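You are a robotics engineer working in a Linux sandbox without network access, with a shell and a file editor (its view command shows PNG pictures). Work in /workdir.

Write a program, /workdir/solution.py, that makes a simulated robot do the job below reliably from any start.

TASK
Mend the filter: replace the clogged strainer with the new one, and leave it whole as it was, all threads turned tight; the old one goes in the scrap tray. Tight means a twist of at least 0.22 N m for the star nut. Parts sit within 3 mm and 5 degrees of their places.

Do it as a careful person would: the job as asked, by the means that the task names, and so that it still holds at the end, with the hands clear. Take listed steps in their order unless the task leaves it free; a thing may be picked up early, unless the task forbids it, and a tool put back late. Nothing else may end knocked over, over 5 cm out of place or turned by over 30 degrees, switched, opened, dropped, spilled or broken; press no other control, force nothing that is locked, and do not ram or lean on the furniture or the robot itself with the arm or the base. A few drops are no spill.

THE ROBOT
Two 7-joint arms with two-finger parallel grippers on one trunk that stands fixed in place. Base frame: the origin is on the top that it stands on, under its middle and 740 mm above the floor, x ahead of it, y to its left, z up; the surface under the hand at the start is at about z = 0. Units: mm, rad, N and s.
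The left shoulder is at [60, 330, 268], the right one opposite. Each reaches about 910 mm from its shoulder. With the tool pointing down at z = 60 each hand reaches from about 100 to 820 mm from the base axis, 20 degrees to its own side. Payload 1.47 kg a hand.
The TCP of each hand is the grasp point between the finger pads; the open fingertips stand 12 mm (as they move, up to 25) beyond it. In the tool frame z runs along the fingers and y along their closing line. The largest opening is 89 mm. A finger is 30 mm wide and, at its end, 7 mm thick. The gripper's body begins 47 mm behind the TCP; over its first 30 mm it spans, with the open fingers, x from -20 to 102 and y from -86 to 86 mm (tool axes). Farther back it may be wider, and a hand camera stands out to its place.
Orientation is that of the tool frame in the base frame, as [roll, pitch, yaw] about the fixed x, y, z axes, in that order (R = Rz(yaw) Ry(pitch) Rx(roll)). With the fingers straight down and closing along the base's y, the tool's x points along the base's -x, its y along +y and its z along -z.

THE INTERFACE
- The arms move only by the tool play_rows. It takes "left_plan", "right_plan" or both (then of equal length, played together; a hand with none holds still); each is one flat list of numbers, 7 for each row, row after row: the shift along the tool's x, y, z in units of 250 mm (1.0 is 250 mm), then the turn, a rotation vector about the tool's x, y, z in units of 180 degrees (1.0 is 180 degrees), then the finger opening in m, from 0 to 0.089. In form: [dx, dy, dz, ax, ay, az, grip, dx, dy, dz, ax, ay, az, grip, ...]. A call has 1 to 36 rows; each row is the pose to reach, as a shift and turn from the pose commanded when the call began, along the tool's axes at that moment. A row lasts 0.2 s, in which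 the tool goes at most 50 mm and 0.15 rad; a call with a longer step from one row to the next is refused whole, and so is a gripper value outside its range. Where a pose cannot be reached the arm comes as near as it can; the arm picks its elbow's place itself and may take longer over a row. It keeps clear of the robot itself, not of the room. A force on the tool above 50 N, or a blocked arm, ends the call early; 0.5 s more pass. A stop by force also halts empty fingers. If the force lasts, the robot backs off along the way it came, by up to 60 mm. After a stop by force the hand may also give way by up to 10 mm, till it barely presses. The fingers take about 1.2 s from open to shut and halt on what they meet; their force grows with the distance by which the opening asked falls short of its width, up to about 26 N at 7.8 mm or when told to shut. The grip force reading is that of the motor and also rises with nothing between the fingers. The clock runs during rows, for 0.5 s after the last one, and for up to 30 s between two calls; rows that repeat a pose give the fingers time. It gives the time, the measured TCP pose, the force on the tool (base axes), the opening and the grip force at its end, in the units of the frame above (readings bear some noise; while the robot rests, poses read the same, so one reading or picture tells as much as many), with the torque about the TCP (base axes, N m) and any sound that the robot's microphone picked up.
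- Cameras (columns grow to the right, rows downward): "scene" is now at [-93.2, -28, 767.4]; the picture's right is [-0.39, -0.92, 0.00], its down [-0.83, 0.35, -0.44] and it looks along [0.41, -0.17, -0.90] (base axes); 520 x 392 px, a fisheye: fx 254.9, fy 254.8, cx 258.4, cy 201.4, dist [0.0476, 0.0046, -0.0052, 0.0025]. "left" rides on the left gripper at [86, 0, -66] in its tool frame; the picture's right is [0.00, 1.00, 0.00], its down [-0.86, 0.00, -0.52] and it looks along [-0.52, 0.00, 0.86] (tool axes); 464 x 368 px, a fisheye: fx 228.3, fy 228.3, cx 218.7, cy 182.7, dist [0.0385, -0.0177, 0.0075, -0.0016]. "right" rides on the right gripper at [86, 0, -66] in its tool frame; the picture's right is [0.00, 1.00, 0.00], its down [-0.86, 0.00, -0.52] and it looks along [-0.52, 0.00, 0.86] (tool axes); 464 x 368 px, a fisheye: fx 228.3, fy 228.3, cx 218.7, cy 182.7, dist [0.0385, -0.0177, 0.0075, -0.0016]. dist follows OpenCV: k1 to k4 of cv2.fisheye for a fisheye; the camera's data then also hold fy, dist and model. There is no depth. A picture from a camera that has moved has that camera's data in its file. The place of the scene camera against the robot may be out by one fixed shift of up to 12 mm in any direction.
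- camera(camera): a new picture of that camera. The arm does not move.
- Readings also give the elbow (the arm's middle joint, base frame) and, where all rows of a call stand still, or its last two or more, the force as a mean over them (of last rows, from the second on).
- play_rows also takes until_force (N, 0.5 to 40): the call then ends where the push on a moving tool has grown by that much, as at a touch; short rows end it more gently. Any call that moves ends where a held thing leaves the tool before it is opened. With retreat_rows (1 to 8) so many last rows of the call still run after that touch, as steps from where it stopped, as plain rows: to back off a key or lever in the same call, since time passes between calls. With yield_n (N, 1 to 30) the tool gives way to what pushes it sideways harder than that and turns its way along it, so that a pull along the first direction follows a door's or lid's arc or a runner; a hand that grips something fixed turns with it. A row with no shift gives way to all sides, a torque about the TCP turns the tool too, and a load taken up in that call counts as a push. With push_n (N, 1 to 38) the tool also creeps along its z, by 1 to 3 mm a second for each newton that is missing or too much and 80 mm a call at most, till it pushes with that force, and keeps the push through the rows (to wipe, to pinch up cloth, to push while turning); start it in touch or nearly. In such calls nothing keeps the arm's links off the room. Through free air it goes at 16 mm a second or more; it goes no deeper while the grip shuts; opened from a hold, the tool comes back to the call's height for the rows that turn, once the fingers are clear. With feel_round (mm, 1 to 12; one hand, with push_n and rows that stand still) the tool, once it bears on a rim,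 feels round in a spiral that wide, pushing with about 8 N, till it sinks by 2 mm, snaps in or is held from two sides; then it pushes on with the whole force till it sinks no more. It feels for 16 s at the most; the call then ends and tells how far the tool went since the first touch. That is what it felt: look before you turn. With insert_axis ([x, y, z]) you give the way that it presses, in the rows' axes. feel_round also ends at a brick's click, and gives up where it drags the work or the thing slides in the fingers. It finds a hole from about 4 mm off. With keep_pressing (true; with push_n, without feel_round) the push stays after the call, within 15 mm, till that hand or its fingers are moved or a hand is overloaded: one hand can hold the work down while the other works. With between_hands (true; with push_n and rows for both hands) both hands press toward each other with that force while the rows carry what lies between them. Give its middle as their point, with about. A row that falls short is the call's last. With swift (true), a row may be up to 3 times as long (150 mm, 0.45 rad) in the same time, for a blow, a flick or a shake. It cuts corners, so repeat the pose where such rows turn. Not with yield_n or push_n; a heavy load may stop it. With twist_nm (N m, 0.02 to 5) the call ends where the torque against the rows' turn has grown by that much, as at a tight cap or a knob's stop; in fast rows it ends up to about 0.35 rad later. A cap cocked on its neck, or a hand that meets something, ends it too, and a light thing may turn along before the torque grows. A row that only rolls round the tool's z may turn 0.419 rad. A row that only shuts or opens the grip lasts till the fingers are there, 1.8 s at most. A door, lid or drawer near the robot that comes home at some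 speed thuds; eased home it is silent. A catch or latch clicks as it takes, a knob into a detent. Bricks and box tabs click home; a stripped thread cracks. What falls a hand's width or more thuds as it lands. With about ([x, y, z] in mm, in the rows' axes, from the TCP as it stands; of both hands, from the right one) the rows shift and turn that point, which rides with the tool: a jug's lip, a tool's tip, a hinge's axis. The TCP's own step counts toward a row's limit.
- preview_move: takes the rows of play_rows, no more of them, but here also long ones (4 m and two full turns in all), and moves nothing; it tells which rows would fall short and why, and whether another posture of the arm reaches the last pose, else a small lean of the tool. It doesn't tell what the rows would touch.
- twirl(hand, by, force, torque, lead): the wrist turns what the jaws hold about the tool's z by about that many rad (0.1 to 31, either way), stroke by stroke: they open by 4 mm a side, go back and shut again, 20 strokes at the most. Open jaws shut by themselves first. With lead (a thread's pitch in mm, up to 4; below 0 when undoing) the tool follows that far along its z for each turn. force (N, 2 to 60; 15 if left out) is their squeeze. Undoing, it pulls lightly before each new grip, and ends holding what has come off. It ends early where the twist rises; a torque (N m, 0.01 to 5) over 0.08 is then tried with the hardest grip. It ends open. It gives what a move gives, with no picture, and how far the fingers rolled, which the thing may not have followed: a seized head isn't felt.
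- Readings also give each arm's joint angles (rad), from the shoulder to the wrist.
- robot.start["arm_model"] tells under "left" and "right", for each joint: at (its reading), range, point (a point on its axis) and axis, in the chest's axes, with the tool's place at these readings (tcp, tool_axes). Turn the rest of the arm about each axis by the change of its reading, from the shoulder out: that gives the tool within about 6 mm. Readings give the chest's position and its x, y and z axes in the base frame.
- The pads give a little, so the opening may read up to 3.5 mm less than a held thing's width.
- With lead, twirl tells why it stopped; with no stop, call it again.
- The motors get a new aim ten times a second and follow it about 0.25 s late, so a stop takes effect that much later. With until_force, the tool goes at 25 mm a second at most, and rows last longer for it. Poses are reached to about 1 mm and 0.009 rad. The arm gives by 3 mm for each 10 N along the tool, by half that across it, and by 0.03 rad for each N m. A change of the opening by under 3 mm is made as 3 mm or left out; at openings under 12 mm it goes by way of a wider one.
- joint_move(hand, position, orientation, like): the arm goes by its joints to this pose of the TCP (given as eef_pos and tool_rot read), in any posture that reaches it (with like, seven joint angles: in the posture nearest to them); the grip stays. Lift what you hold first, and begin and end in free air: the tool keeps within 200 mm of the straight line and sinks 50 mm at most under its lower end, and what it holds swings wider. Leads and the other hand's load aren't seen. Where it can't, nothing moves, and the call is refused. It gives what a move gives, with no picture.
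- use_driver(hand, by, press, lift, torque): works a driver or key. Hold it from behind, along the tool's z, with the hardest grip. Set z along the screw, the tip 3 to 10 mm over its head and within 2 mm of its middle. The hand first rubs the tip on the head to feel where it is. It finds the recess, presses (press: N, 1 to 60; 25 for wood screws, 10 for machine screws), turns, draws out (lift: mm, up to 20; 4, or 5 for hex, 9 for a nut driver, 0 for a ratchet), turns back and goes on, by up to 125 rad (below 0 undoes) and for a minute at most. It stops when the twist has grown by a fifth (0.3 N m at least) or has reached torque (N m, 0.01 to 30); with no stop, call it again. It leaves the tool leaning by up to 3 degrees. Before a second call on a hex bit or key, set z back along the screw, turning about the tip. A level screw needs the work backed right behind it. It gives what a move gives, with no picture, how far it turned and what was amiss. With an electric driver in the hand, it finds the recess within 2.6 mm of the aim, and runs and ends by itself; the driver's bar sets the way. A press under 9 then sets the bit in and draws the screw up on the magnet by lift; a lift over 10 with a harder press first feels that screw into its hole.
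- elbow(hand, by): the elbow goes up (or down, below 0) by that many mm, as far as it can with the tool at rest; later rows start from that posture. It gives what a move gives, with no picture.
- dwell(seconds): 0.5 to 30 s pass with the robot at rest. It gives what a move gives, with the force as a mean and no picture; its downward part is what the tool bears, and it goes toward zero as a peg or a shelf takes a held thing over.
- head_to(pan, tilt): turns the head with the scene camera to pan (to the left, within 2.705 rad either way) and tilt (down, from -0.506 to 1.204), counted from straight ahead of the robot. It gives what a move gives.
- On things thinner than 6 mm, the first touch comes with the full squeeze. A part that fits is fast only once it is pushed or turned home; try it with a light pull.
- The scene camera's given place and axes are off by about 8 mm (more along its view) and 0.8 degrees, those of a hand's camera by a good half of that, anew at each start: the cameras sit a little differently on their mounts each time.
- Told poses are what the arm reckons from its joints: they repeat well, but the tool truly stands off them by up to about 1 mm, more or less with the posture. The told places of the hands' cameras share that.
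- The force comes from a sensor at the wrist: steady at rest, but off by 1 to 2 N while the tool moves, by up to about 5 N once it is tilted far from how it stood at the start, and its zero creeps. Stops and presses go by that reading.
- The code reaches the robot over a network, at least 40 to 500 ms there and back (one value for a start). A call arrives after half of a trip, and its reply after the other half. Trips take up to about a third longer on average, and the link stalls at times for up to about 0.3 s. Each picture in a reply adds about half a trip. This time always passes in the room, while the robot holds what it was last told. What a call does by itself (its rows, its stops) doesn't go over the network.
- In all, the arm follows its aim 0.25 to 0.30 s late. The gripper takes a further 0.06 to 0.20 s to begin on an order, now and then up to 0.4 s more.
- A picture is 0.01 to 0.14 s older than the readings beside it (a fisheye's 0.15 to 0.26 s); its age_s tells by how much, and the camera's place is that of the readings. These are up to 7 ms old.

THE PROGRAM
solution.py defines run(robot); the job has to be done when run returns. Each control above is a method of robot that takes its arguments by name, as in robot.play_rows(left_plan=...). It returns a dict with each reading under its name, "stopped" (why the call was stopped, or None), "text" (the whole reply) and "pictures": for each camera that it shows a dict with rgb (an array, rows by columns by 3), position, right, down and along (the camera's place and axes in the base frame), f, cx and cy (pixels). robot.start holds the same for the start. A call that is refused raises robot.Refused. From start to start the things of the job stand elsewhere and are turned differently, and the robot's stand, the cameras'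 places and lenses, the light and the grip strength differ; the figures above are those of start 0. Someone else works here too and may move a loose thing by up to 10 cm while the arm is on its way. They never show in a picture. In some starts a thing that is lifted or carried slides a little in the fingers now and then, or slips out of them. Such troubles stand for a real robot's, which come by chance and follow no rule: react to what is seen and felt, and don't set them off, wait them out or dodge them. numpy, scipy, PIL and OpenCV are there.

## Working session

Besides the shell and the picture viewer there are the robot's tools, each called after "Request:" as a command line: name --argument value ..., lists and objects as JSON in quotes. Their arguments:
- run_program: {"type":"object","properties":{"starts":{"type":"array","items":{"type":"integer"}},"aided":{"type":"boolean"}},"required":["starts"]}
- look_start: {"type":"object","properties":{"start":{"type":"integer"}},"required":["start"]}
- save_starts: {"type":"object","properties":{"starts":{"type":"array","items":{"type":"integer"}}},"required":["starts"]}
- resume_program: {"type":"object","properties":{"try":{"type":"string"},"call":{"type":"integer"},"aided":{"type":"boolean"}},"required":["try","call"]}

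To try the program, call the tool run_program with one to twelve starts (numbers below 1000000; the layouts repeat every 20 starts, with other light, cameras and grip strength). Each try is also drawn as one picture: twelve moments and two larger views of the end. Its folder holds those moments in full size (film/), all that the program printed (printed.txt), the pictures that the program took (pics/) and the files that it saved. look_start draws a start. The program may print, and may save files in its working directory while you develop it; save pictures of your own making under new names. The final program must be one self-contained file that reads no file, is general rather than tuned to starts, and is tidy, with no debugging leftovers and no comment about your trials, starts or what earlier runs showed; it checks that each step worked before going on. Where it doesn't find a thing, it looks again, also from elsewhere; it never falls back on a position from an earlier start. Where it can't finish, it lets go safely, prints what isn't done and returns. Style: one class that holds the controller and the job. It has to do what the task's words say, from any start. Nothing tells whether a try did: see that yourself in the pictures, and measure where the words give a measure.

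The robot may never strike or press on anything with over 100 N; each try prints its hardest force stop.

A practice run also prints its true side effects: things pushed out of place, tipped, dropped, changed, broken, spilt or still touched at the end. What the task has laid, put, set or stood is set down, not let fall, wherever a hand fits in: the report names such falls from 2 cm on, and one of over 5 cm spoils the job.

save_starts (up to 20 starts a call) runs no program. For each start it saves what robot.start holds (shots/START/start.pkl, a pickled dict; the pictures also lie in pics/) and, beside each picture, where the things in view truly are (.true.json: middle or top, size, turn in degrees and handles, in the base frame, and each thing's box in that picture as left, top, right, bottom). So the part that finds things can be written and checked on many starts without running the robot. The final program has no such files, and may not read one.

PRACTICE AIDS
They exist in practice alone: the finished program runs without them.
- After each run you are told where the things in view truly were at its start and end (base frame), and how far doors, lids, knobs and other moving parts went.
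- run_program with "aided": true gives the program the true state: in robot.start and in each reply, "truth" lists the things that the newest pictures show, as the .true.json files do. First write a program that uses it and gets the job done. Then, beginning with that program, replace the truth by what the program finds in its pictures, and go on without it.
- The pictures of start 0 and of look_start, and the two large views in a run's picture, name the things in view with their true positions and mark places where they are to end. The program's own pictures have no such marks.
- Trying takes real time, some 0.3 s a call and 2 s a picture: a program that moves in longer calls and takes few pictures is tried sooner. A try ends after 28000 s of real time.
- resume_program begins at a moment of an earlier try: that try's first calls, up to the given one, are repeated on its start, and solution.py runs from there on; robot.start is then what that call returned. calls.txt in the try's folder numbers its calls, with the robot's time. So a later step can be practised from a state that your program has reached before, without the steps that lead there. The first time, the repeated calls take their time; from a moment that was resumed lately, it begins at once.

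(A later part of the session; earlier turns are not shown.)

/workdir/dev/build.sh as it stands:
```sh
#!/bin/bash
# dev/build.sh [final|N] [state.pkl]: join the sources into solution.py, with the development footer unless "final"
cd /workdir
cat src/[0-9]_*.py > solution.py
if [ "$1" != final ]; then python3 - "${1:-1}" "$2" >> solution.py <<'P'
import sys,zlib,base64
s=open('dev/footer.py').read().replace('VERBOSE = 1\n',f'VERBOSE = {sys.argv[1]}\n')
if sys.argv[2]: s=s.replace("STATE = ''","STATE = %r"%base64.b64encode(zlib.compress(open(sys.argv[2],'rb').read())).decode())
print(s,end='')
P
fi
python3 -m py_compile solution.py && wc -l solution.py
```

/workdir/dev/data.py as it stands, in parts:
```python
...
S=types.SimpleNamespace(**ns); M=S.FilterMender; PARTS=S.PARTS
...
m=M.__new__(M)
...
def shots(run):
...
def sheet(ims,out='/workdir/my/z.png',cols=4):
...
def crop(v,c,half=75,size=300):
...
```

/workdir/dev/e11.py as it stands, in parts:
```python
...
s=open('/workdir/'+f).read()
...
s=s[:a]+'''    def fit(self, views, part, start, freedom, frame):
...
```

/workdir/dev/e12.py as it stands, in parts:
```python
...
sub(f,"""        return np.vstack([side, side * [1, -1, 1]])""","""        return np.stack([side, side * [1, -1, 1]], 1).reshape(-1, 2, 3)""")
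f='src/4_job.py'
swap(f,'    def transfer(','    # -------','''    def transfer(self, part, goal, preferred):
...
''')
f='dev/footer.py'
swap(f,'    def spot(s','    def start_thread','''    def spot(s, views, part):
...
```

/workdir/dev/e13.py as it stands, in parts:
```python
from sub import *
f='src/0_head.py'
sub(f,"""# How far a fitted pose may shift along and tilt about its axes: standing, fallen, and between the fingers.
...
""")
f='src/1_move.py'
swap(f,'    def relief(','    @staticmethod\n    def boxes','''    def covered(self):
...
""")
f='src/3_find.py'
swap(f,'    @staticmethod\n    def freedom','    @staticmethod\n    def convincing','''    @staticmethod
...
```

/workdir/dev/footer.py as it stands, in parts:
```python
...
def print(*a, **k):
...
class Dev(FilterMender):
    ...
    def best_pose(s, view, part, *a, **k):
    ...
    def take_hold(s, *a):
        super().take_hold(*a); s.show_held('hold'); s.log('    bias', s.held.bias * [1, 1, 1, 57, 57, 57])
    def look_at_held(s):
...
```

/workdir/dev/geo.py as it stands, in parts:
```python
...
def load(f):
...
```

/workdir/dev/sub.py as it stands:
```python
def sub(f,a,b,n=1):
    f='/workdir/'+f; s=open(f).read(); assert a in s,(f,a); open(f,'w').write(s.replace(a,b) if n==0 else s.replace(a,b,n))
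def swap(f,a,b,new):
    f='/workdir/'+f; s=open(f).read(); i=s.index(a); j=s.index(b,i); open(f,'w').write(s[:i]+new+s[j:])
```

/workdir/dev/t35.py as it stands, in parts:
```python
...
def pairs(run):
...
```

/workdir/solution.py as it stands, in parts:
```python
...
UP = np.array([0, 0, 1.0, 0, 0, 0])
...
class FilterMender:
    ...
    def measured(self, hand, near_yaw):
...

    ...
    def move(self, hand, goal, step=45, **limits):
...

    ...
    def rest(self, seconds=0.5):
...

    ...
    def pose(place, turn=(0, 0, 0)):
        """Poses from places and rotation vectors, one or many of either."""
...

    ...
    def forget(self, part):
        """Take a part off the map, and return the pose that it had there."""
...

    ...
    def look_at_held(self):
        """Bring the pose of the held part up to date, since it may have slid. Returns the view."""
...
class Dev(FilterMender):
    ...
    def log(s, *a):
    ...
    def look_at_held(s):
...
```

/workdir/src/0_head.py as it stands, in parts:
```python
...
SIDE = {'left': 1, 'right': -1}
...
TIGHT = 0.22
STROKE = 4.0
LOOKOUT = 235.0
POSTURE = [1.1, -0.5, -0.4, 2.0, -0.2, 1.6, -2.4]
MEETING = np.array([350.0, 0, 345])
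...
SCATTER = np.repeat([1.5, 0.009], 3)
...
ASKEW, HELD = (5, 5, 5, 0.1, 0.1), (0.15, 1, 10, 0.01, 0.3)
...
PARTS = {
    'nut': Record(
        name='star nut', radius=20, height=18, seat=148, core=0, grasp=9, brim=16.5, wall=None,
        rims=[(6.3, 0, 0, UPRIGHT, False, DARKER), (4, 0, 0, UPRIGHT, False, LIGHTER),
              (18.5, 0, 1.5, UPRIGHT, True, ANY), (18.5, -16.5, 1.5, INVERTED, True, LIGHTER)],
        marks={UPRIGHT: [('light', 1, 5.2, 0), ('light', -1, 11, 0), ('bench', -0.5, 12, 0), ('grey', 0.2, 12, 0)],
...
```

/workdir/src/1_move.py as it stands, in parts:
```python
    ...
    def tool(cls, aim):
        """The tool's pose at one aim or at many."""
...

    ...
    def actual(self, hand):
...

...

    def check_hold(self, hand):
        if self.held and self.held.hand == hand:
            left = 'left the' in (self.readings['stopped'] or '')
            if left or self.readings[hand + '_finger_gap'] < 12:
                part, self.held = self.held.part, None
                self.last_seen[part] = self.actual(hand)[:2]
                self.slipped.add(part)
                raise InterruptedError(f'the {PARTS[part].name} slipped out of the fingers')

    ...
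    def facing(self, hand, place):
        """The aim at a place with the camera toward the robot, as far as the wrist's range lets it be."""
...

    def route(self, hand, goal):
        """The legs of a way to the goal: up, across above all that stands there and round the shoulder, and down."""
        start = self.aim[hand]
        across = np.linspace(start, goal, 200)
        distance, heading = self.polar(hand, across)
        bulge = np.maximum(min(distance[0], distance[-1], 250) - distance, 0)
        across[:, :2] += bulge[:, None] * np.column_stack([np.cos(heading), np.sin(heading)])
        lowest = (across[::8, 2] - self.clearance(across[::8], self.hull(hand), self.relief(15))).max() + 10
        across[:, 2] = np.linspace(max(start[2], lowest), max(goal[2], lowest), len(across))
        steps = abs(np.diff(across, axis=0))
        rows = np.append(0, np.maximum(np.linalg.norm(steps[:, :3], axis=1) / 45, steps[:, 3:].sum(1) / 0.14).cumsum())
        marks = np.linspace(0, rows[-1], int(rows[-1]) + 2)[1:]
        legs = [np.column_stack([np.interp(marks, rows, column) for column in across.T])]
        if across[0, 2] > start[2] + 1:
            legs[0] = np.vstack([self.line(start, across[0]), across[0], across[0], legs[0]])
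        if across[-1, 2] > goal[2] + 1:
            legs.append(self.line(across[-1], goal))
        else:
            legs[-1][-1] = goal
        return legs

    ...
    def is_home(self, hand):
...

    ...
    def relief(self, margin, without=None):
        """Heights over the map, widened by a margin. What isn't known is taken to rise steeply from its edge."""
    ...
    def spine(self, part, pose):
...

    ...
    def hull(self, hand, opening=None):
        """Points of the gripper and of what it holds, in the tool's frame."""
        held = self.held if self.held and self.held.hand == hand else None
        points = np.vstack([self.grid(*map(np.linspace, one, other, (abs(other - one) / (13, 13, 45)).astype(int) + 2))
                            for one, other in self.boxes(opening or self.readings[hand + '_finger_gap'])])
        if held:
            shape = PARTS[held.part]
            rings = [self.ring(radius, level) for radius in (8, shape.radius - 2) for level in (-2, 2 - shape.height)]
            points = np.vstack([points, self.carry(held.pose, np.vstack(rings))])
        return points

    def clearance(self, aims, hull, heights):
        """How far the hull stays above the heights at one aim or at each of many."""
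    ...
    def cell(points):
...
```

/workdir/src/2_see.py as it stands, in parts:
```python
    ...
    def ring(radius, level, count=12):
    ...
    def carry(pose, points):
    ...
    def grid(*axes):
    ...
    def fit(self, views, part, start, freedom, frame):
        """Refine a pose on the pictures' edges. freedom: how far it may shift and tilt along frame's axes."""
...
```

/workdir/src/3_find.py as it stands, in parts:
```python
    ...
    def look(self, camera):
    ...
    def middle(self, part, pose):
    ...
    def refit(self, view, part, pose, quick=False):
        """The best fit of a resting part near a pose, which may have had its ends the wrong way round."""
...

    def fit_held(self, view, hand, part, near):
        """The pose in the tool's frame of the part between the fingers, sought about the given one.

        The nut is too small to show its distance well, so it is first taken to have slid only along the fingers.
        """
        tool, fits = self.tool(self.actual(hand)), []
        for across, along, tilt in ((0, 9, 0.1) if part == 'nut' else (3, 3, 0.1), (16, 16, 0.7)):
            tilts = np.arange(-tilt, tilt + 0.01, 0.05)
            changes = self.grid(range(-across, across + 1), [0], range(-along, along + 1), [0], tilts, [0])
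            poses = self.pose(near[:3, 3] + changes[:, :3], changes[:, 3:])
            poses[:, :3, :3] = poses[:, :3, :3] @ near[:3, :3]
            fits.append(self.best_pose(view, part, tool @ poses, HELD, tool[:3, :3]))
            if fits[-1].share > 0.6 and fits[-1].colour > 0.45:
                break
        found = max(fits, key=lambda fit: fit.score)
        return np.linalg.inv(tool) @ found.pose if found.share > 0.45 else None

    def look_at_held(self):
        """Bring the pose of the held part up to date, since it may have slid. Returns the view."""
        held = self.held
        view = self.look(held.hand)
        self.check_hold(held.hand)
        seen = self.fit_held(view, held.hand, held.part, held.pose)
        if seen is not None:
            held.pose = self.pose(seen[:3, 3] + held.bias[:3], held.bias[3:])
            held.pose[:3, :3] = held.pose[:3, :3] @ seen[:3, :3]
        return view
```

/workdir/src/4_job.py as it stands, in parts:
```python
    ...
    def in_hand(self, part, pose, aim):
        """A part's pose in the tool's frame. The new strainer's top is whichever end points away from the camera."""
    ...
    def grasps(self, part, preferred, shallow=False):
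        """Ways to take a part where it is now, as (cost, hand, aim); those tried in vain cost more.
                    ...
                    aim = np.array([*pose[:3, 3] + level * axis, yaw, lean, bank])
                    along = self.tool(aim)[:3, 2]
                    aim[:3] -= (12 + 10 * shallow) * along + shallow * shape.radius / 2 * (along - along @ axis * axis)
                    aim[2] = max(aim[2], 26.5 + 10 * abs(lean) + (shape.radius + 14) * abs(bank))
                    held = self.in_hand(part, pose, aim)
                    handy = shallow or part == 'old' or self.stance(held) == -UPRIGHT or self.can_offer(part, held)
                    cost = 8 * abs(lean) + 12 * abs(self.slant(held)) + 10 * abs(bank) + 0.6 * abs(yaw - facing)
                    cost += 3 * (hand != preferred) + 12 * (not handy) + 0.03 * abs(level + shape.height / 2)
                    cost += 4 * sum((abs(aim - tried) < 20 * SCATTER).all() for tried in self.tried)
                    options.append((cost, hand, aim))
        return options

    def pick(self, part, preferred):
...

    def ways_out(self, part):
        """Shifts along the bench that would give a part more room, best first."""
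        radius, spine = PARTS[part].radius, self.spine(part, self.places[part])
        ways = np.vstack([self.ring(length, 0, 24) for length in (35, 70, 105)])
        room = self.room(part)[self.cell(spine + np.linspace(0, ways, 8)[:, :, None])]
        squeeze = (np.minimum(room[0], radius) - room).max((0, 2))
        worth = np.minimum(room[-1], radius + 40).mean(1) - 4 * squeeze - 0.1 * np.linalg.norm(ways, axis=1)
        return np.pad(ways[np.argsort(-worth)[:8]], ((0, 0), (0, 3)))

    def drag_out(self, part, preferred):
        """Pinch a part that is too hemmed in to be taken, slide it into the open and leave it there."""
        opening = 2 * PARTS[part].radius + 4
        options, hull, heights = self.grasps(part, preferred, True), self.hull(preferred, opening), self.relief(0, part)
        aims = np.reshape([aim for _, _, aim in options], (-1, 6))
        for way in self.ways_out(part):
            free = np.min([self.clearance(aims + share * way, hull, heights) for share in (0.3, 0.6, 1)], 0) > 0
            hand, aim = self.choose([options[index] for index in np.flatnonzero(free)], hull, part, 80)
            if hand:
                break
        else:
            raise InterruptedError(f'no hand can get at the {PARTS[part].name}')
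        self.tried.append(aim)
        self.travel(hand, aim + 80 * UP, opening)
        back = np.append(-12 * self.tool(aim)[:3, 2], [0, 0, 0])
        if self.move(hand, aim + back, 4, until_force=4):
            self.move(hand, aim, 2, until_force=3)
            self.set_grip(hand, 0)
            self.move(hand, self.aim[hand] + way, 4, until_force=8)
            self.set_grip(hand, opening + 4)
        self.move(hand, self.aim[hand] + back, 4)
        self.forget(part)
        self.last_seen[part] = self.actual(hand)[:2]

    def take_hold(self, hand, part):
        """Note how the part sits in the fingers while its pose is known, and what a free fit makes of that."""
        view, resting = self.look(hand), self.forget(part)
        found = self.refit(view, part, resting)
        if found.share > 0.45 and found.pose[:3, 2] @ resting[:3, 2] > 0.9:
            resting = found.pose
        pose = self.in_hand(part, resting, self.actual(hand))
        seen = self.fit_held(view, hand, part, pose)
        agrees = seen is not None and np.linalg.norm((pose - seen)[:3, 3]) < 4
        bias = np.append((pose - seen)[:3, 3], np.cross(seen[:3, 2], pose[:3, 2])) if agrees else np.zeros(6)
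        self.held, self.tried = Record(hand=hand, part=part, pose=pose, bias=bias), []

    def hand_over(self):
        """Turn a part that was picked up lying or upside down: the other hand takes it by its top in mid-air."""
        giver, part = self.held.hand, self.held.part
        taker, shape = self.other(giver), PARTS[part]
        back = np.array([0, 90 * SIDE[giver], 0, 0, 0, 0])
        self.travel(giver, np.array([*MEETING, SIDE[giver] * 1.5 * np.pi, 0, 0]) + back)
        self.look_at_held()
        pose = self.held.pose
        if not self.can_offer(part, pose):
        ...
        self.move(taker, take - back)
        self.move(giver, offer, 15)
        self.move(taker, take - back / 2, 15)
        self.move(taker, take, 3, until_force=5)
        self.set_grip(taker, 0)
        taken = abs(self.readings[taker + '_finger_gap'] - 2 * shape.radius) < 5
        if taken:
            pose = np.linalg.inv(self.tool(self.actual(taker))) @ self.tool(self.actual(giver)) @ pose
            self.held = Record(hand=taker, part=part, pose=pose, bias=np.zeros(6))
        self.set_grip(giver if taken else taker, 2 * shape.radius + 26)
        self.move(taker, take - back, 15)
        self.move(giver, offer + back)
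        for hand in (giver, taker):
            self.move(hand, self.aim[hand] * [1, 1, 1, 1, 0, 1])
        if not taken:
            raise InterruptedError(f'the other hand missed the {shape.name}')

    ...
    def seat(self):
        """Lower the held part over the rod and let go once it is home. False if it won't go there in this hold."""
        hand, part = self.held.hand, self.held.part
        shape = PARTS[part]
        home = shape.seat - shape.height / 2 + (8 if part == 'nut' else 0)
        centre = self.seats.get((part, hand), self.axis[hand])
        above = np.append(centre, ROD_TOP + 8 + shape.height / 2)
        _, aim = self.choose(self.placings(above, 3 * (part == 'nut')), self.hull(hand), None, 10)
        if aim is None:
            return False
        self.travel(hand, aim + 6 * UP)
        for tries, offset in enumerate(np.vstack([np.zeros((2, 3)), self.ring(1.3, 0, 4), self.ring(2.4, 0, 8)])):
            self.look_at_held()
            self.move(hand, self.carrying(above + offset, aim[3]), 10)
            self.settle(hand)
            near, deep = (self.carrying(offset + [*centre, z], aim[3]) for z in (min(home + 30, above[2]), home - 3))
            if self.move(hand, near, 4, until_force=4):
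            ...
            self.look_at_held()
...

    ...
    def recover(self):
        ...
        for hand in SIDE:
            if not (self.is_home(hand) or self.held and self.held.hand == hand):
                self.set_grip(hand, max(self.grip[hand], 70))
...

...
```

View /workdir/my/z.png

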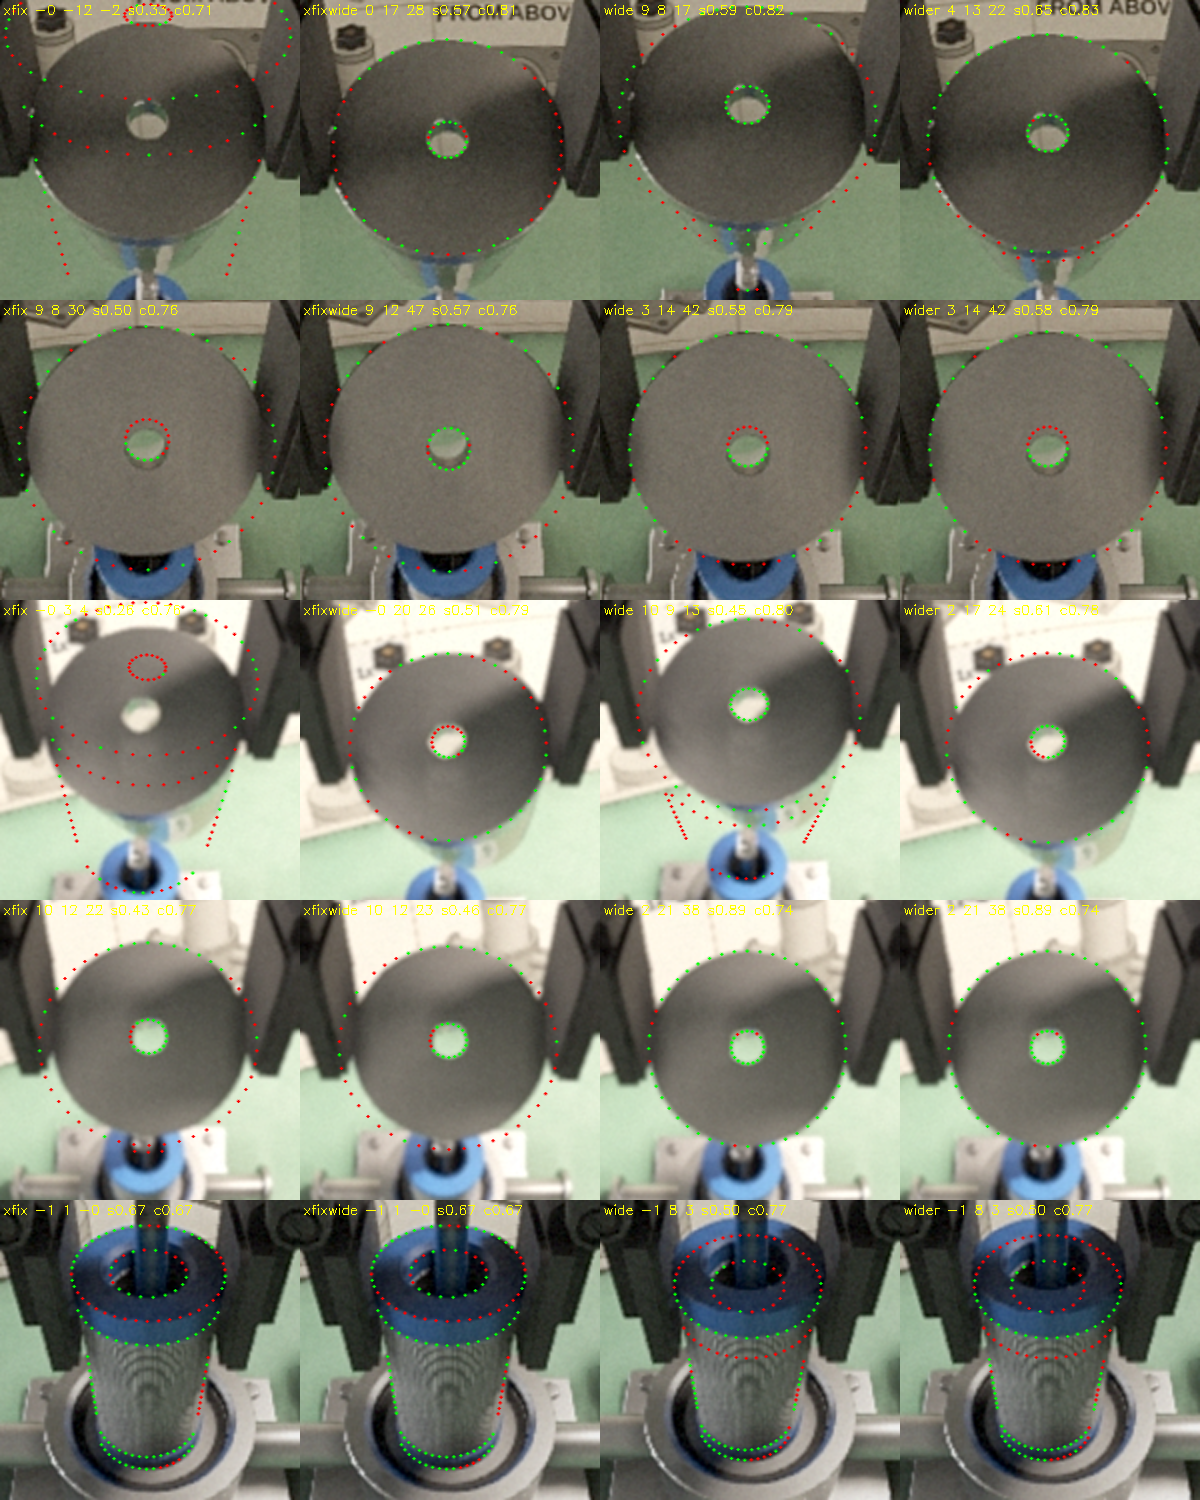

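```bash
cd /workdir && sed -n 244,252p runs/040_start132/calls.txt; cat > dev/x8.py <<'E'


def trial(s):
    hand = 'left'; s.aim[hand] = s.measured(hand, 0.0); s.grip[hand] = 0; s.forget('dome')
    s.held = Record(hand=hand, part='dome', pose=s.pose([-0.03, 0.76, -7.49], [np.pi, 0, 0]), bias=np.zeros(6))
    s.log(s.aim[hand]); s.look_at_held()
    s.move(hand, s.aim[hand] * [1, 1, 0, 1, 1, 1] + 235 * UP); s.look_at_held()
    s.move(hand, np.array([289.45, 49.97, 237.5, 0, 0, 0])); s.look_at_held(); s.rest(3); s.look_at_held()
Dev.trial = trial
E
dev/build.sh 2 runs/040_start132/state_212.pkl && cat dev/x8.py >> solution.py
```

```text
244 408.2 s play_rows
245 409.4 s dwell
246 409.6 s camera
247 411.3 s play_rows
248 411.6 s preview_move
249 414.3 s play_rows
250 415.5 s dwell
251 415.6 s camera
252 418.2 s play_rows
1461 solution.py
```

Request:
resume_program --try "040_start132" --call 248

```text
start 132: the program ran to its end; ended at 427 s after 11 calls; force stops 0; side effects: wj filter bowl is still touched; picture: runs/041_start132/film.png
truly, at the start (base frame, mm): strainer middle [339.0, 140.0, 36.0], turned -100.0 degrees; filter dome middle [290.0, 50.0, 85.0], turned -90.0 degrees; star nut middle [290.0, 50.0, 139.0], turned -90.0 degrees; clogged strainer middle [290.0, 50.0, 76.0], turned -90.0 degrees; scrap top [320.0, -310.0, 4.0], turned -90.0 degrees; leaflet middle [582.0, 134.0, 133.0], turned -84.0 degrees; scrap tray middle [320.0, -310.0, 18.0], turned -90.0 degrees
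truly, at the end (base frame, mm): strainer middle [290.0, 50.0, 76.0], turned 109.0 degrees; filter dome middle [306.0, 50.0, 181.0], turned -85.0 degrees; star nut middle [161.0, 10.0, 9.0], turned 113.0 degrees; clogged strainer middle [322.0, -303.0, 40.0], turned -107.0 degrees; scrap top [320.0, -310.0, 4.0], turned -90.0 degrees; leaflet middle [582.0, 134.0, 133.0], turned -84.0 degrees; scrap tray middle [320.0, -310.0, 18.0], turned -90.0 degrees
```

```bash
cd /workdir && cat runs/041_start132/log.txt | cut -c1-200
```

```text
#0 t=0 [438.  -52.7 103.1   0.   -0.   -0. ]
#2 t=413   held dome [4.93 1.17 4.75] [ 4.09 -0.23] mid [436.28 -51.43  53.47] true None gap 55.7 27.2 F [0.22 0.11 0.02] [(0.41, 0.72), (0.55, 0.77)]
#5 t=416   held dome [-0.94  0.6  13.87] [ 0.35 -0.42] mid [438.74 -51.28 175.02] true None gap 55.7 27.4 F [ 0.16  0.06 -1.67] [(0.53, 0.69), (0.75, 0.76)]
#8 t=420   held dome [ 2.09  0.5  14.33] [23.46 -0.31] mid [306.1   51.12 181.17] true None gap 55.7 27.5 F [ 1.02 -0.28 -1.48] [(0.39, 0.81), (0.88, 0.78)]
#11 t=427   held dome [ 2.11  0.6  14.4 ] [23.67 -0.22] mid [306.2   51.14 181.16] true None gap 55.7 27.1 F [ 0.76 -0.22 -1.67] [(0.86, 0.8)]
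#11 t=427 END {'nut': None, 'dome': None, 'new': None, 'old': None}
```

```bash
cd /workdir && python3 - <<'E'
import sys; sys.path.insert(0,'dev')
from sub import *
swap('src/3_find.py','    def fit_held(','    def look_at_held','''@@''')
s=open('src/3_find.py').read()
s=s[:s.index('@@')]+'''    def look_at_held(self):
        """Bring the pose of the held part up to date, since it may have slid. Returns the view.

        A picture shows its distance poorly, so it is first taken to have slid only along the fingers.
        """
        held, fits = self.held, []
        view = self.look(held.hand)
        self.check_hold(held.hand)
        for across, tilt in ((0, 0.1), (16, 0.7)):
            tilts = np.arange(-tilt, tilt + 0.01, 0.05)
            changes = self.grid(range(-across, across + 1, 2), [0], range(-16, 31), [0], tilts, [0])
            poses = self.pose(held.pose[:3, 3] + changes[:, :3], changes[:, 3:])
            poses[:, :3, :3] = poses[:, :3, :3] @ held.pose[:3, :3]
            fits.append(self.best_pose(view, held.part, view.tool @ poses, HELD, view.tool[:3, :3]))
            if fits[-1].share > 0.6 and fits[-1].colour > 0.45:
                break
        found = max(fits, key=lambda fit: fit.score)
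        if found.share > 0.45:
            held.pose = np.linalg.inv(view.tool) @ found.pose
        return view
'''
open('src/3_find.py','w').write(s)
swap('src/4_job.py','    def take_hold(','    def hand_over','''    def take_hold(self, hand, part):
        """Note how the part sits in the fingers while it still rests, which tells its distance and tilt."""
        view, resting = self.look(hand), self.forget(part)
        found = self.refit(view, part, resting)
        if found.share > 0.45 and found.pose[:3, 2] @ resting[:3, 2] > 0.9:
            resting = found.pose
        self.held, self.tried = Record(hand=hand, part=part, pose=self.in_hand(part, resting, self.actual(hand))), []

''')
sub('src/4_job.py','Record(hand=taker, part=part, pose=pose, bias=np.zeros(6))','Record(hand=taker, part=part, pose=pose)')
sub('src/4_job.py','np.vstack([np.zeros((2, 3)), self.ring(1.3, 0, 4), self.ring(2.4, 0, 8)])','np.vstack([np.zeros((2, 3)), self.ring(1.5, 0, 4)])')
sub('src/1_move.py','''        lowest = (across[::8, 2] - self.clearance(across[::8], self.hull(hand), self.relief(15))).max() + 10
''','''        lowest = (across[::8, 2] - self.clearance(across[::8], self.hull(hand), self.relief(15))).max()
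        lowest += 10 + SLIDE * self.holds(hand)
''')
sub('src/1_move.py','''    def check_hold(self, hand):
        if self.held and self.held.hand == hand:
''','''    def holds(self, hand):
        return self.held is not None and self.held.hand == hand

    def check_hold(self, hand):
        if self.holds(hand):
''')
sub('src/1_move.py','''        held = self.held if self.held and self.held.hand == hand else None
''','')
sub('src/1_move.py','''        if held:
            shape = PARTS[held.part]
''','''        if self.holds(hand):
            shape = PARTS[self.held.part]
''')
sub('src/1_move.py','self.carry(held.pose, np.vstack(rings))','self.carry(self.held.pose, np.vstack(rings))')
sub('src/4_job.py','if not (self.is_home(hand) or self.held and self.held.hand == hand):','if not (self.is_home(hand) or self.holds(hand)):')
sub('src/3_find.py','range(-16, 31)','range(-16, SLIDE + 1)')
sub('src/0_head.py','STROKE = 4.0\n','STROKE = 4.0\nSLIDE = 30\n')
sub('dev/footer.py',"; s.log('    bias', s.held.bias * [1, 1, 1, 57, 57, 57])","")
E
grep -n "bias\|fit_held" src/*; cat > dev/t37.py <<'E'
from data import *
from t35 import pairs
from multiprocessing import Pool
def one(x):
    run,a,b=x; h=b['held']; part=h['part']; pose=h['pose']; v=view(b)
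    m.held=S.Record(hand=h['hand'],part=part,pose=pose.copy()); m.look=lambda c:v; m.check_hold=lambda h:None
    fits=[]; bp=M.best_pose
    def spy(*a,**k):
        f=bp(m,*a,**k); fits.append((round(f.share,2),round(float(f.colour),2))); return f
    m.best_pose=spy
    m.look_at_held(); ends=np.array([[0,0,0],[0,0,-PARTS[part].height]])
    return run,b['n'],part,m.carry(m.held.pose,ends)-m.carry(pose,ends),fits
if __name__=='__main__':
    runs=[d.split('/')[-1] for d in sorted(glob.glob('/workdir/runs/0[34]*')) if d.split('/')[-1][:3] in('033','035','037','040')]
    with Pool(2) as p: R=p.map(one,sum((pairs(r) for r in runs),[]))
    for part in PARTS:
        E=np.array([r[3] for r in R if r[2]==part])
        print(part,len(E),'foot x',np.percentile(abs(E[:,1,0]),[50,80,90,95]),'foot y',np.percentile(abs(E[:,1,1]),[50,90]),'z',np.percentile(abs(E[:,0,2]),[50,80,90,95]))
    for r in R:
        if abs(r[3]).max()>2 or len(r[4])>1: print(r[0],r[1],r[2],r[3][0],r[3][1],[tuple(map(float,f)) for f in r[4]])
E
cd dev && time python3 t37.py
```

```text
nut 82 foot x [0.2  0.35 0.39 0.46] foot y [0.33 1.08] z [0.53 0.91 1.28 1.39]
dome 82 foot x [0.23 0.44 0.57 0.77] foot y [0.3  0.74] z [0.2  0.37 2.52 2.83]
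new 43 foot x [0.21 0.34 0.55 1.6 ] foot y [0.19 0.78] z [0.28 0.44 0.61 0.76]
old 43 foot x [0.17 0.39 0.43 0.52] foot y [0.22 0.66] z [0.22 0.5  0.59 0.66]
033_start101 249 dome [-0.05 -0.27  4.04] [-0.11 -0.49  4.04] [(0.79, 0.77)]
033_start105 147 dome [-0.05 -0.14  2.23] [0.03 0.26 2.22] [(0.87, 0.78)]
033_start106 146 dome [-0.09  0.02  2.82] [ 0.56 -0.26  2.81] [(0.83, 0.9)]
033_start106 205 new [-2.03  0.11  0.38] [-1.7   0.51  0.37] [(0.59, 0.9), (0.8, 0.9)]
035_start112 119 nut [-0.01  0.96 -0.77] [-0.11  0.96 -0.77] [(0.88, 0.43), (0.26, 0.82)]
035_start112 205 new [-3.91 -0.39  1.85] [-3.09 -0.21  1.85] [(0.49, 0.9), (0.75, 0.88)]
037_start113 146 dome [-0.02 -0.35  2.83] [ 0.16 -0.4   2.83] [(0.88, 0.86)]
037_start130 250 new [ 0.02 -0.28  2.77] [-1.92 -0.24  2.75] [(0.77, 1.0)]
040_start132 251 dome [ 3.93 -0.34 20.42] [-29.9   -0.41  13.7 ] [(0.32, 0.76), (0.65, 0.83)]
040_start133 147 dome [ 0.09 -0.24  2.55] [ 0.19 -0.46  2.55] [(0.83, 0.89)]
040_start135 261 nut [-0.03  0.07 -1.32] [-0.69  0.06 -1.33] [(0.73, 0.37), (0.2, 0.8)]
040_start137 146 dome [-0.12  0.04  2.7 ] [ 0.06 -0.47  2.69] [(0.74, 0.84)]
040_start139 119 nut [-0.02  0.5  -0.91] [-0.29  0.5  -0.91] [(0.88, 0.4), (0.25, 0.88)]
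040_start139 146 dome [-0.03  0.19  3.01] [ 0.34 -0.74  3.  ] [(0.77, 0.84)]
040_start143 146 dome [0.01 0.11 2.63] [ 0.36 -0.44  2.62] [(0.86, 0.9)]
040_start144 585 dome [ 2.02  0.66 25.5 ] [-34.79   0.52  17.48] [(0.33, 0.78), (0.61, 0.78)]
real	0m32.729s
user	0m58.434s
sys	0m1.739s
```

```bash
cd /workdir/dev && cat > t38.py <<'E'
from data import *
sh=shots('040_start139')
st=pickle.load(open(sorted(glob.glob('/workdir/runs/040_start139/state_*.pkl'),key=lambda f:int(f.split('_')[-1][:-4]))[-1],'rb'))
sp=[s for s in sh if 'bare' in s and s['n']>220 and s['n']<260]
s=[x for x in sp if x['part']=='nut'][0]; view(s); m.fixtures=st['fixtures']; m.held=None
m.places['nut']=st['places']['nut']
print({k:v[:3,3] for k,v in m.places.items()}, m.places['new'][:3,2])
H=m.relief(0,'new')
im=cv2.applyColorMap(H.clip(0,255).astype(np.uint8),cv2.COLORMAP_JET)
for p in m.spine('new',m.places['new']): im[m.cell(p)]=255
im=cv2.resize(im[50:150,90:190][::-1,::-1],None,fx=5,fy=5,interpolation=cv2.INTER_NEAREST)
ims=[im]+[cv2.resize(crop(view(x),(391,80,19),110,500),(500,500)) for x in sh if x.get('part')=='new' and 200<x['n']<220][:2]
sheet(ims,cols=3)
view(s); m.places['nut']=st['places']['nut']
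o=m.grasps('new','left',True); aims=np.array([a for _,_,a in o]); c=m.clearance(aims,m.hull('left',42),H)
for i in np.argsort(-c)[:16:2]: print(o[i][1],aims[i],c[i])
E
python3 t38.py
```

```text
{'old': array([ 315.31, -308.28,   75.9 ]), 'new': array([401.68,  44.05,  18.84]), 'dome': array([ 362.02, -110.22,   90.08]), 'nut': array([160.06,   9.74,  18.03])} [ 0.25 -0.97 -0.  ]Traceback (most recent call last):
  File "/workdir/dev/t38.py", line 16, in <module>
    for i in np.argsort(-c)[:16:2]: print(o[i][1],aims[i],c[i])
                                                          ~^^^
IndexError: invalid index to scalar variable.
```

View /workdir/my/z.png

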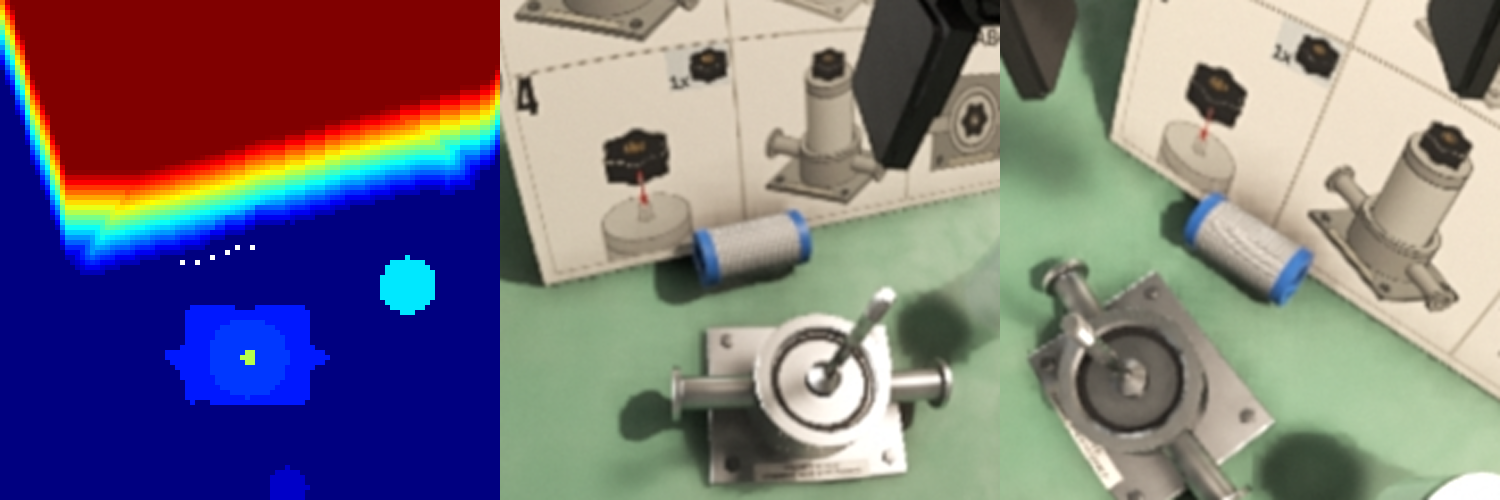

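```bash
cd /workdir/dev && cat > t38.py <<'E'
from data import *
sh=shots('040_start139')
st=pickle.load(open(sorted(glob.glob('/workdir/runs/040_start139/state_*.pkl'),key=lambda f:int(f.split('_')[-1][:-4]))[-1],'rb'))
sp=[s for s in sh if 'bare' in s and s['n']>220 and s['n']<260]
s=[x for x in sp if x['part']=='nut'][0]; view(s); m.fixtures=st['fixtures']; m.held=None; del m.tool
m.places['nut']=st['places']['nut']
if __name__=='__main__':
  H=m.relief(0,'new')
  o=m.grasps('new','left',True); aims=np.array([a for _,_,a in o]); hull=m.hull('left',42); c=m.clearance(aims,hull,H)
  def worst(a,hull):
    p=m.carry(m.tool(a),hull); i=(p[:,2]-H[m.cell(p)]).argmin(); return hull[i],p[i]
  for i in np.argsort(-c)[:32:4]: print(o[i][1],aims[i],c[i].round(1),*worst(aims[i],hull))
  pose=m.places['new']; mid=m.middle('new',pose); hd=np.arctan2(pose[1,2],pose[0,2]); hull=m.hull('left',82)
  for yaw in (hd+np.pi/2,hd-np.pi/2):
   for lean in (-0.55,-0.27,-0.14,0,0.14,0.27,0.55):
    for back in (12,22):
     a=np.array([*mid,yaw,lean,0]); a[:3]-=back*m.tool(a)[:3,2]
     print('end',a,m.clearance(a,hull,H).round(1),*worst(a,hull))
  print(m.ways_out('new'))
E
python3 t38.py
```

```text
right [370.6  103.63  51.8   -1.32   0.55   0.6 ] -11.1 [  6. -57. -14.] [317.13 102.63  26.88]
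right [383.66  76.53  49.09   1.82   0.    -0.3 ] -15.3 [-15. -30.  24.] [414.51 100.01  35.03]
left [383.66  76.53  49.09  -1.32   0.     0.3 ] -15.3 [15. 30. 24.] [414.51 100.01  35.03]
left [375.11  86.2   51.8   -1.32   0.55   0.6 ] -16.3 [ 18. -57. -14.] [322.5  96.   21.7]
right [387.02  64.87  47.91  -4.46  -0.27  -0.3 ] -16.5 [-18. -57. -14.] [431.97  98.28  73.06]
right [387.02  64.87  47.91  -1.32   0.27   0.3 ] -16.5 [ 18.  57. -14.] [431.97  98.28  73.06]
right [389.96  53.51  47.93   1.82   0.27  -0.3 ] -18.8 [ -6. -57. -14.] [437.85  68.02  79.2 ]
left [389.96  53.51  47.93   1.82   0.27  -0.3 ] -18.8 [ -6. -57. -14.] [437.85  68.02  79.2 ]
end [398.73  80.47  29.23   0.25  -0.55   0.  ] -152.5 [ -40.    -47.43 -107.  ] [497.77  57.11  99.54]
end [403.79  81.78  37.75   0.25  -0.55   0.  ] -157.9 [ -40.    -47.43 -107.  ] [502.83  58.42 108.06]
end [395.76  79.7   30.56   0.25  -0.27   0.  ] -66.3 [-40.   -11.86 -47.  ] [448.19  81.02  65.19]
end [398.34  80.37  40.2    0.25  -0.27   0.  ] -67.8 [-40.   0. -47.] [447.8   93.17  74.83]
end [394.28  79.32  30.88   0.25  -0.14   0.  ] -42.9 [-40.    23.71 -47.  ] [433.03 113.84  71.84]
end [395.63  79.67  40.78   0.25  -0.14   0.  ] -35.8 [-40.   -11.86 -47.  ] [443.3   79.76  81.74]
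end [392.66  78.9   31.     0.25   0.     0.  ] -63.0 [105.   0. -47.] [291.01  52.59  78.  ]
end [392.66  78.9   41.     0.25   0.     0.  ] -53.0 [105.   0. -47.] [291.01  52.59  88.  ]
end [391.04  78.48  30.88   0.25   0.14   0.  ] -78.2 [105.   0. -47.] [284.03  50.78  62.77]
end [389.69  78.13  40.78   0.25   0.14   0.  ] -68.3 [105.   0. -47.] [282.68  50.43  72.67]
end [389.56  78.1   30.56   0.25   0.27   0.  ] -90.3 [ 94.17   0.   -47.  ] [289.56  52.22  50.74]
end [386.98  77.43  40.2    0.25   0.27   0.  ] -80.6 [ 94.17   0.   -47.  ] [286.98  51.55  60.38]
end [386.59  77.33  29.23   0.25   0.55   0.  ] -120.9 [ 94.17   0.   -47.  ] [285.09  51.06  20.08]
end [381.53  76.02  37.75   0.25   0.55   0.  ] -106.7 [ 83.33   0.   -47.  ] [288.97  52.06  34.26]
end [386.59  77.33  29.23  -2.89  -0.55   0.  ] -21.3 [105.   12.5 -47. ] [452.6   81.5  124.18]
end [381.53  76.02  37.75  -2.89  -0.55   0.  ] -1.4 [ -28.57    0.   -137.  ] [288.62  51.97 139.61]
end [389.56  78.1   30.56  -2.89  -0.27   0.  ] -117.2 [105.   12.5 -47. ] [478.52  88.21 103.87]
end [386.98  77.43  40.2   -2.89  -0.27   0.  ] -99.0 [105.   0. -47.] [472.81  99.64 113.5 ]
end [391.04  78.48  30.88  -2.89  -0.14   0.  ] -159.9 [105.  50. -47.] [497.87  54.48  92.07]
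end [389.69  78.13  40.78  -2.89  -0.14   0.  ] -141.3 [105.   0. -47.] [483.99 102.54 101.97]
end [392.66  78.9   31.    -2.89   0.     0.  ] -192.0 [105.   0. -47.] [494.31 105.21  78.  ]
end [392.66  78.9   41.    -2.89   0.     0.  ] -182.0 [105.   0. -47.] [494.31 105.21  88.  ]
end [394.28  79.32  30.88  -2.89   0.14   0.  ] -207.2 [105.   0. -47.] [501.29 107.01  62.77]
end [395.63  79.67  40.78  -2.89   0.14   0.  ] -197.3 [105.   0. -47.] [502.64 107.36  72.67]
end [395.76  79.7   30.56  -2.89   0.27   0.  ] -222.1 [105.   0. -47.] [505.86 108.2   47.85]
end [398.34  80.37  40.2   -2.89   0.27   0.  ] -212.5 [105.   0. -47.] [508.44 108.87  57.49]
end [398.73  80.47  29.23  -2.89   0.55   0.  ] -255.6 [105.   0. -47.] [509.17 109.06  14.41]
end [403.79  81.78  37.75  -2.89   0.55   0.  ] -247.1 [105.   0. -47.] [514.23 110.37  22.94]
[[ -17.5   -30.31    0.      0.      0.      0.  ]
 [ -52.5    90.93    0.      0.      0.      0.  ]
 [  -9.06  -33.81    0.      0.      0.      0.  ]
 [  -0.   -105.      0.      0.      0.      0.  ]
 [ -18.12  -67.61    0.      0.      0.      0.  ]
 [  -0.    -70.      0.      0.      0.      0.  ]
 [ -24.75  -24.75    0.      0.      0.      0.  ]
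 [ -35.     60.62    0.      0.      0.      0.  ]]
```

```bash
cd /workdir && python3 - <<'E'
import sys; sys.path.insert(0,'dev')
from sub import *
swap('src/4_job.py','    def ways_out(','        self.tried.append(aim)\n        self.travel(hand, aim + 80 * UP, opening)\n        back','''    def ways_out(self, part, ways):
        """The few of these shifts along the bench that would give a part most room, best first."""
        radius, spine = PARTS[part].radius, self.spine(part, self.places[part])
        room = self.room(part)[self.cell(spine + np.linspace(0, ways, 8)[:, :, None])]
        squeeze = (np.minimum(room[0], radius) - room).max((0, 2))
        worth = np.minimum(room[-1], radius + 40).mean(1) - 4 * squeeze - 0.1 * np.linalg.norm(ways, axis=1)
        return np.pad(ways[np.argsort(-worth)[:8]], ((0, 0), (0, 3)))

    def shoves(self, part, way):
        """Ways to put the fingertips behind a part so as to push it along a way, as (cost, hand, aim)."""
        heading, spine = way[:3] / np.linalg.norm(way), self.spine(part, self.places[part])
        tip = spine.mean(0) - (np.ptp(spine @ heading) / 2 + PARTS[part].radius + 26) * heading
        turns = self.grid(np.arange(-11, 12) * np.pi / 6, (0, 0.27, -0.27), (0, 0.3, -0.3))
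        options = []
        for hand in SIDE:
            for turn in turns:
                aim = self.facing(hand, (*tip[:2], 12)) + [0, 0, 0, *turn]
                aim[:3] -= 24 * self.tool(aim)[:3, 2]
                options.append((abs(turn) @ [0.6, 8, 10] + 4 * self.tries(aim), hand, aim))
        return options

    def drag_out(self, part, preferred):
        """Slide a part that is too hemmed in to be taken into the open: pinched, or else pushed from behind."""
        pinches, heights = self.grasps(part, preferred, True), self.relief(0, part)
        around = np.vstack([self.ring(length, 0, 24) for length in (35, 70, 105)])
        square = self.carry(self.pose(0, [0, 0, np.arctan2(*self.places[part][1::-1, 2])]), self.ring(140, 0, 4))
        plans = [(2 * PARTS[part].radius + 4, way, pinches, part) for way in self.ways_out(part, around)]
        plans += [(14, way, self.shoves(part, way), None) for way in self.ways_out(part, square)]
        for opening, way, options, without in plans:
            aims, hull = np.reshape([aim for _, _, aim in options], (-1, 6)), self.hull(preferred, opening)
            free = np.min([self.clearance(aims + share * way, hull, heights) for share in np.linspace(0, 1, 6)], 0) > 0
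            hand, aim = self.choose([options[index] for index in np.flatnonzero(free)], hull, without, 80)
            if hand:
                break
        else:
            raise InterruptedError(f'no hand can get at the {PARTS[part].name}')
''')
sub('src/4_job.py','''                    cost += 4 * sum((abs(aim - tried) < 20 * SCATTER).all() for tried in self.tried)
                    options.append((cost, hand, aim))
        return options
''','''                    options.append((cost + 4 * self.tries(aim), hand, aim))
        return options

    def tries(self, aim):
        """How often a hand has gone to about this aim since a part was last taken."""
        return sum((abs(aim - tried) < 20 * SCATTER).all() for tried in self.tried)
''')
E
cd dev; cat > t39.py <<'E'
from t38 import *
import time
m.reaches=lambda *a:True
def travel(h,a,o): raise KeyError((h,a,o))
m.travel=travel
ch=M.choose
def choose(options,hull,without,lift):
    r=ch(m,options,hull,without,lift); print(len(options),without,r); return r
m.choose=choose
t=time.time()
try: m.drag_out('new','left')
except KeyError as e: print(e,time.time()-t)
E
python3 t39.py
```

```text
0 new (None, None)
0 new (None, None)
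0 new (None, None)
0 new (None, None)
0 new (None, None)
0 new (None, None)
0 new (None, None)
0 new (None, None)
0 None (None, None)
0 None (None, None)
0 None (None, None)
0 None (None, None)Traceback (most recent call last):
  File "/workdir/dev/t39.py", line 11, in <module>
    try: m.drag_out('new','left')
         ~~~~~~~~~~^^^^^^^^^^^^^^
  File "<string>", line 1000, in drag_out
InterruptedError: no hand can get at the new strainer
```

```bash
cd /workdir/dev; cat > t40.py <<'E'
from t38 import *
part='new'; H=m.relief(0,part); hull=m.hull('left',14)
square = m.carry(m.pose(0, [0, 0, np.arctan2(*m.places[part][1::-1, 2])]), m.ring(140, 0, 4))
for way in m.ways_out(part,square):
    o=m.shoves(part,way); aims=np.array([a for _,_,a in o])
    C=np.array([m.clearance(aims+s*way,hull,H) for s in np.linspace(0,1,6)])
    i=C.min(0).argmax(); print(way[:2],aims[i],C[:,i])
    k=C[:,i].argmin(); p=m.carry(m.tool(aims[i]+k/5*way),hull); j=(p[:,2]-H[m.cell(p)]).argmin(); print('    ',hull[j],p[j])
E
python3 t40.py
```

```text
[-35.08 135.53] [403.83   2.61  34.1   -4.19  -0.27  -0.3 ] [-6.27 -5.44  2.17 -8.31 -8.31 -1.6 ]
     [-18.  43. -14.] [334.45  80.36  29.69]
[  35.08 -135.53] [363.24 159.44  34.1   -4.19  -0.27  -0.3 ] [-1.6  -7.45 -8.31 -8.31  0.39 -5.44]
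     [-18.  43. -14.] [328.93 101.66  29.69]
[135.53  35.08] [339.97  65.5   34.1   -5.24   0.27  -0.3 ] [ -78.15  -91.36  -49.41 -122.08 -191.99 -252.11]
     [-15.  -7.  24.] [496.62 112.47  17.89]
[-135.53  -35.08] [427.26  92.89  34.1   -5.76   0.27  -0.3 ] [-127.72  -94.08  -88.56  -76.58  -67.29  -93.47]
     [-15. -16.  24.] [455.8   85.19  20.55]
```

```bash
cd /workdir && python3 - <<'E'
import sys; sys.path.insert(0,'dev')
from sub import *
swap('src/4_job.py','    def shoves(','    def drag_out','''    def shoves(self, part, way):
        """Ways to put the fingertips behind a part so as to push it along a way, as (cost, hand, aim)."""
        radius, spine = PARTS[part].radius, self.spine(part, self.places[part])
        heading, options = way[:3] / np.linalg.norm(way), []
        tip = spine.mean(0) - (np.ptp(spine @ heading) / 2 + radius + 26) * heading
        tip[2] = min(tip[2], radius)
        yaws = np.arctan2(way[1], way[0]) + np.arange(-18, 19) * np.pi / 6
        for yaw, lean, bank, aside in self.grid(yaws, (0, 0.27, -0.27), (0, 0.3, -0.3), (0, 7, -7)):
            aim = np.array([*tip + aside * np.cross(heading, UP[:3]), yaw, lean, bank])
            aim[:3] -= 24 * self.tool(aim)[:3, 2]
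            cost = 8 * abs(lean) + 10 * abs(bank) + 0.5 * abs(aside) + 4 * self.tries(aim)
            options += [(cost + 0.6 * abs(yaw - self.facing(hand, tip)[3]), hand, aim) for hand in SIDE]
        return options

''')
E
cd dev; python3 t40.py; python3 t39.py
```

```text
[-35.08 135.53] [399.31  -3.05  41.92  -7.6    0.     0.3 ] [14.27 14.27  4.59  4.59  4.59  4.59]
     [ -6. -43. -14.] [335.99  61.13  42.59]
[  35.08 -135.53] [358.72 153.78  41.92  -7.6    0.     0.3 ] [14.27  4.59  4.59  4.59  4.59 14.27]
     [-18. -43. -14.] [326.47  97.92  42.59]
[135.53  35.08] [341.49  61.23  41.09  -8.65  -0.27   0.3 ] [ -67.53  -25.13 -100.64 -151.49 -193.48 -245.11]
     [15.  7. 24.] [500.55 102.14  24.89]
[-135.53  -35.08] [426.56 101.96  41.09 -12.31   0.27  -0.3 ] [-124.54  -76.    -70.48  -62.2   -52.06 -123.76]
     [-15.  16.  24.] [444.34 116.52  18.09]
0 new (None, None)
0 new (None, None)
0 new (None, None)
0 new (None, None)
0 new (None, None)
0 new (None, None)
0 new (None, None)
0 new (None, None)
8 None ('right', array([399.31,  -3.05,  41.92,  -1.32,   0.  ,   0.3 ]))
('right', array([399.31,  -3.05, 121.92,  -1.32,   0.  ,   0.3 ]), 14) 5.494949102401733
```

```bash
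cd /workdir && ls runs/040_start139/*.pkl; grep -n "STEP" runs/040_start139/log.txt; dev/build.sh 1 runs/040_start139/state_184.pkl; awk 'length>120' src/*.py
```

```text
runs/040_start139/shots.pkl
runs/040_start139/state_126.pkl
runs/040_start139/state_153.pkl
runs/040_start139/state_184.pkl
runs/040_start139/state_68.pkl
1:#0 t=0 STEP survey
5:#68 t=70 STEP transfer nut bench
20:#126 t=216 STEP transfer dome bench
30:#153 t=255 STEP scrap
40:#184 t=300 STEP transfer new filter
1472 solution.py
```

```bash
cd /workdir && python3 - <<'E'
import pickle,numpy as np
s=pickle.load(open('runs/040_start139/state_184.pkl','rb'))
s['places'].pop('new'); s['last_seen']['new']=np.array([290.,100.])
pickle.dump(s,open('my/s139.pkl','wb'))
E
dev/build.sh 1 my/s139.pkl
```

```text
1472 solution.py
```

Request:
resume_program --try "040_start139" --call 203

```text
start 139: the program ran to its end; ended at 1208 s after 423 calls; force stops 0; side effects: none; picture: runs/042_start139/film.png
truly, at the start (base frame, mm): strainer middle [291.0, 333.0, 36.0], turned -13.0 degrees; filter dome middle [290.0, 50.0, 85.0], turned -90.0 degrees; star nut middle [290.0, 50.0, 139.0], turned -90.0 degrees; clogged strainer middle [290.0, 50.0, 76.0], turned -90.0 degrees; scrap top [320.0, -310.0, 4.0], turned -90.0 degrees; leaflet middle [516.0, 39.0, 133.0], turned -75.0 degrees; scrap tray middle [320.0, -310.0, 18.0], turned -90.0 degrees
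truly, at the end (base frame, mm): strainer middle [381.0, 191.0, 18.0], turned -168.0 degrees; filter dome middle [361.0, -110.0, 45.0], turned -87.0 degrees; star nut middle [161.0, 10.0, 9.0], turned 107.0 degrees; clogged strainer middle [314.0, -308.0, 40.0], turned -108.0 degrees; scrap top [320.0, -310.0, 4.0], turned -90.0 degrees; leaflet middle [526.0, 39.0, 133.0], turned -78.0 degrees; parts tub middle [600.0, 500.0, 35.0], turned -3.0 degrees
           ~~~~~~~~~~~^^^^^^^^^^^
  File "solution.py", line 1454, in search
    if s.searches > 40: raise KeyError('searches')
                        ^^^^^^^^^^^^^^^^^^^^^^^^^^
KeyError: 'searches'
```

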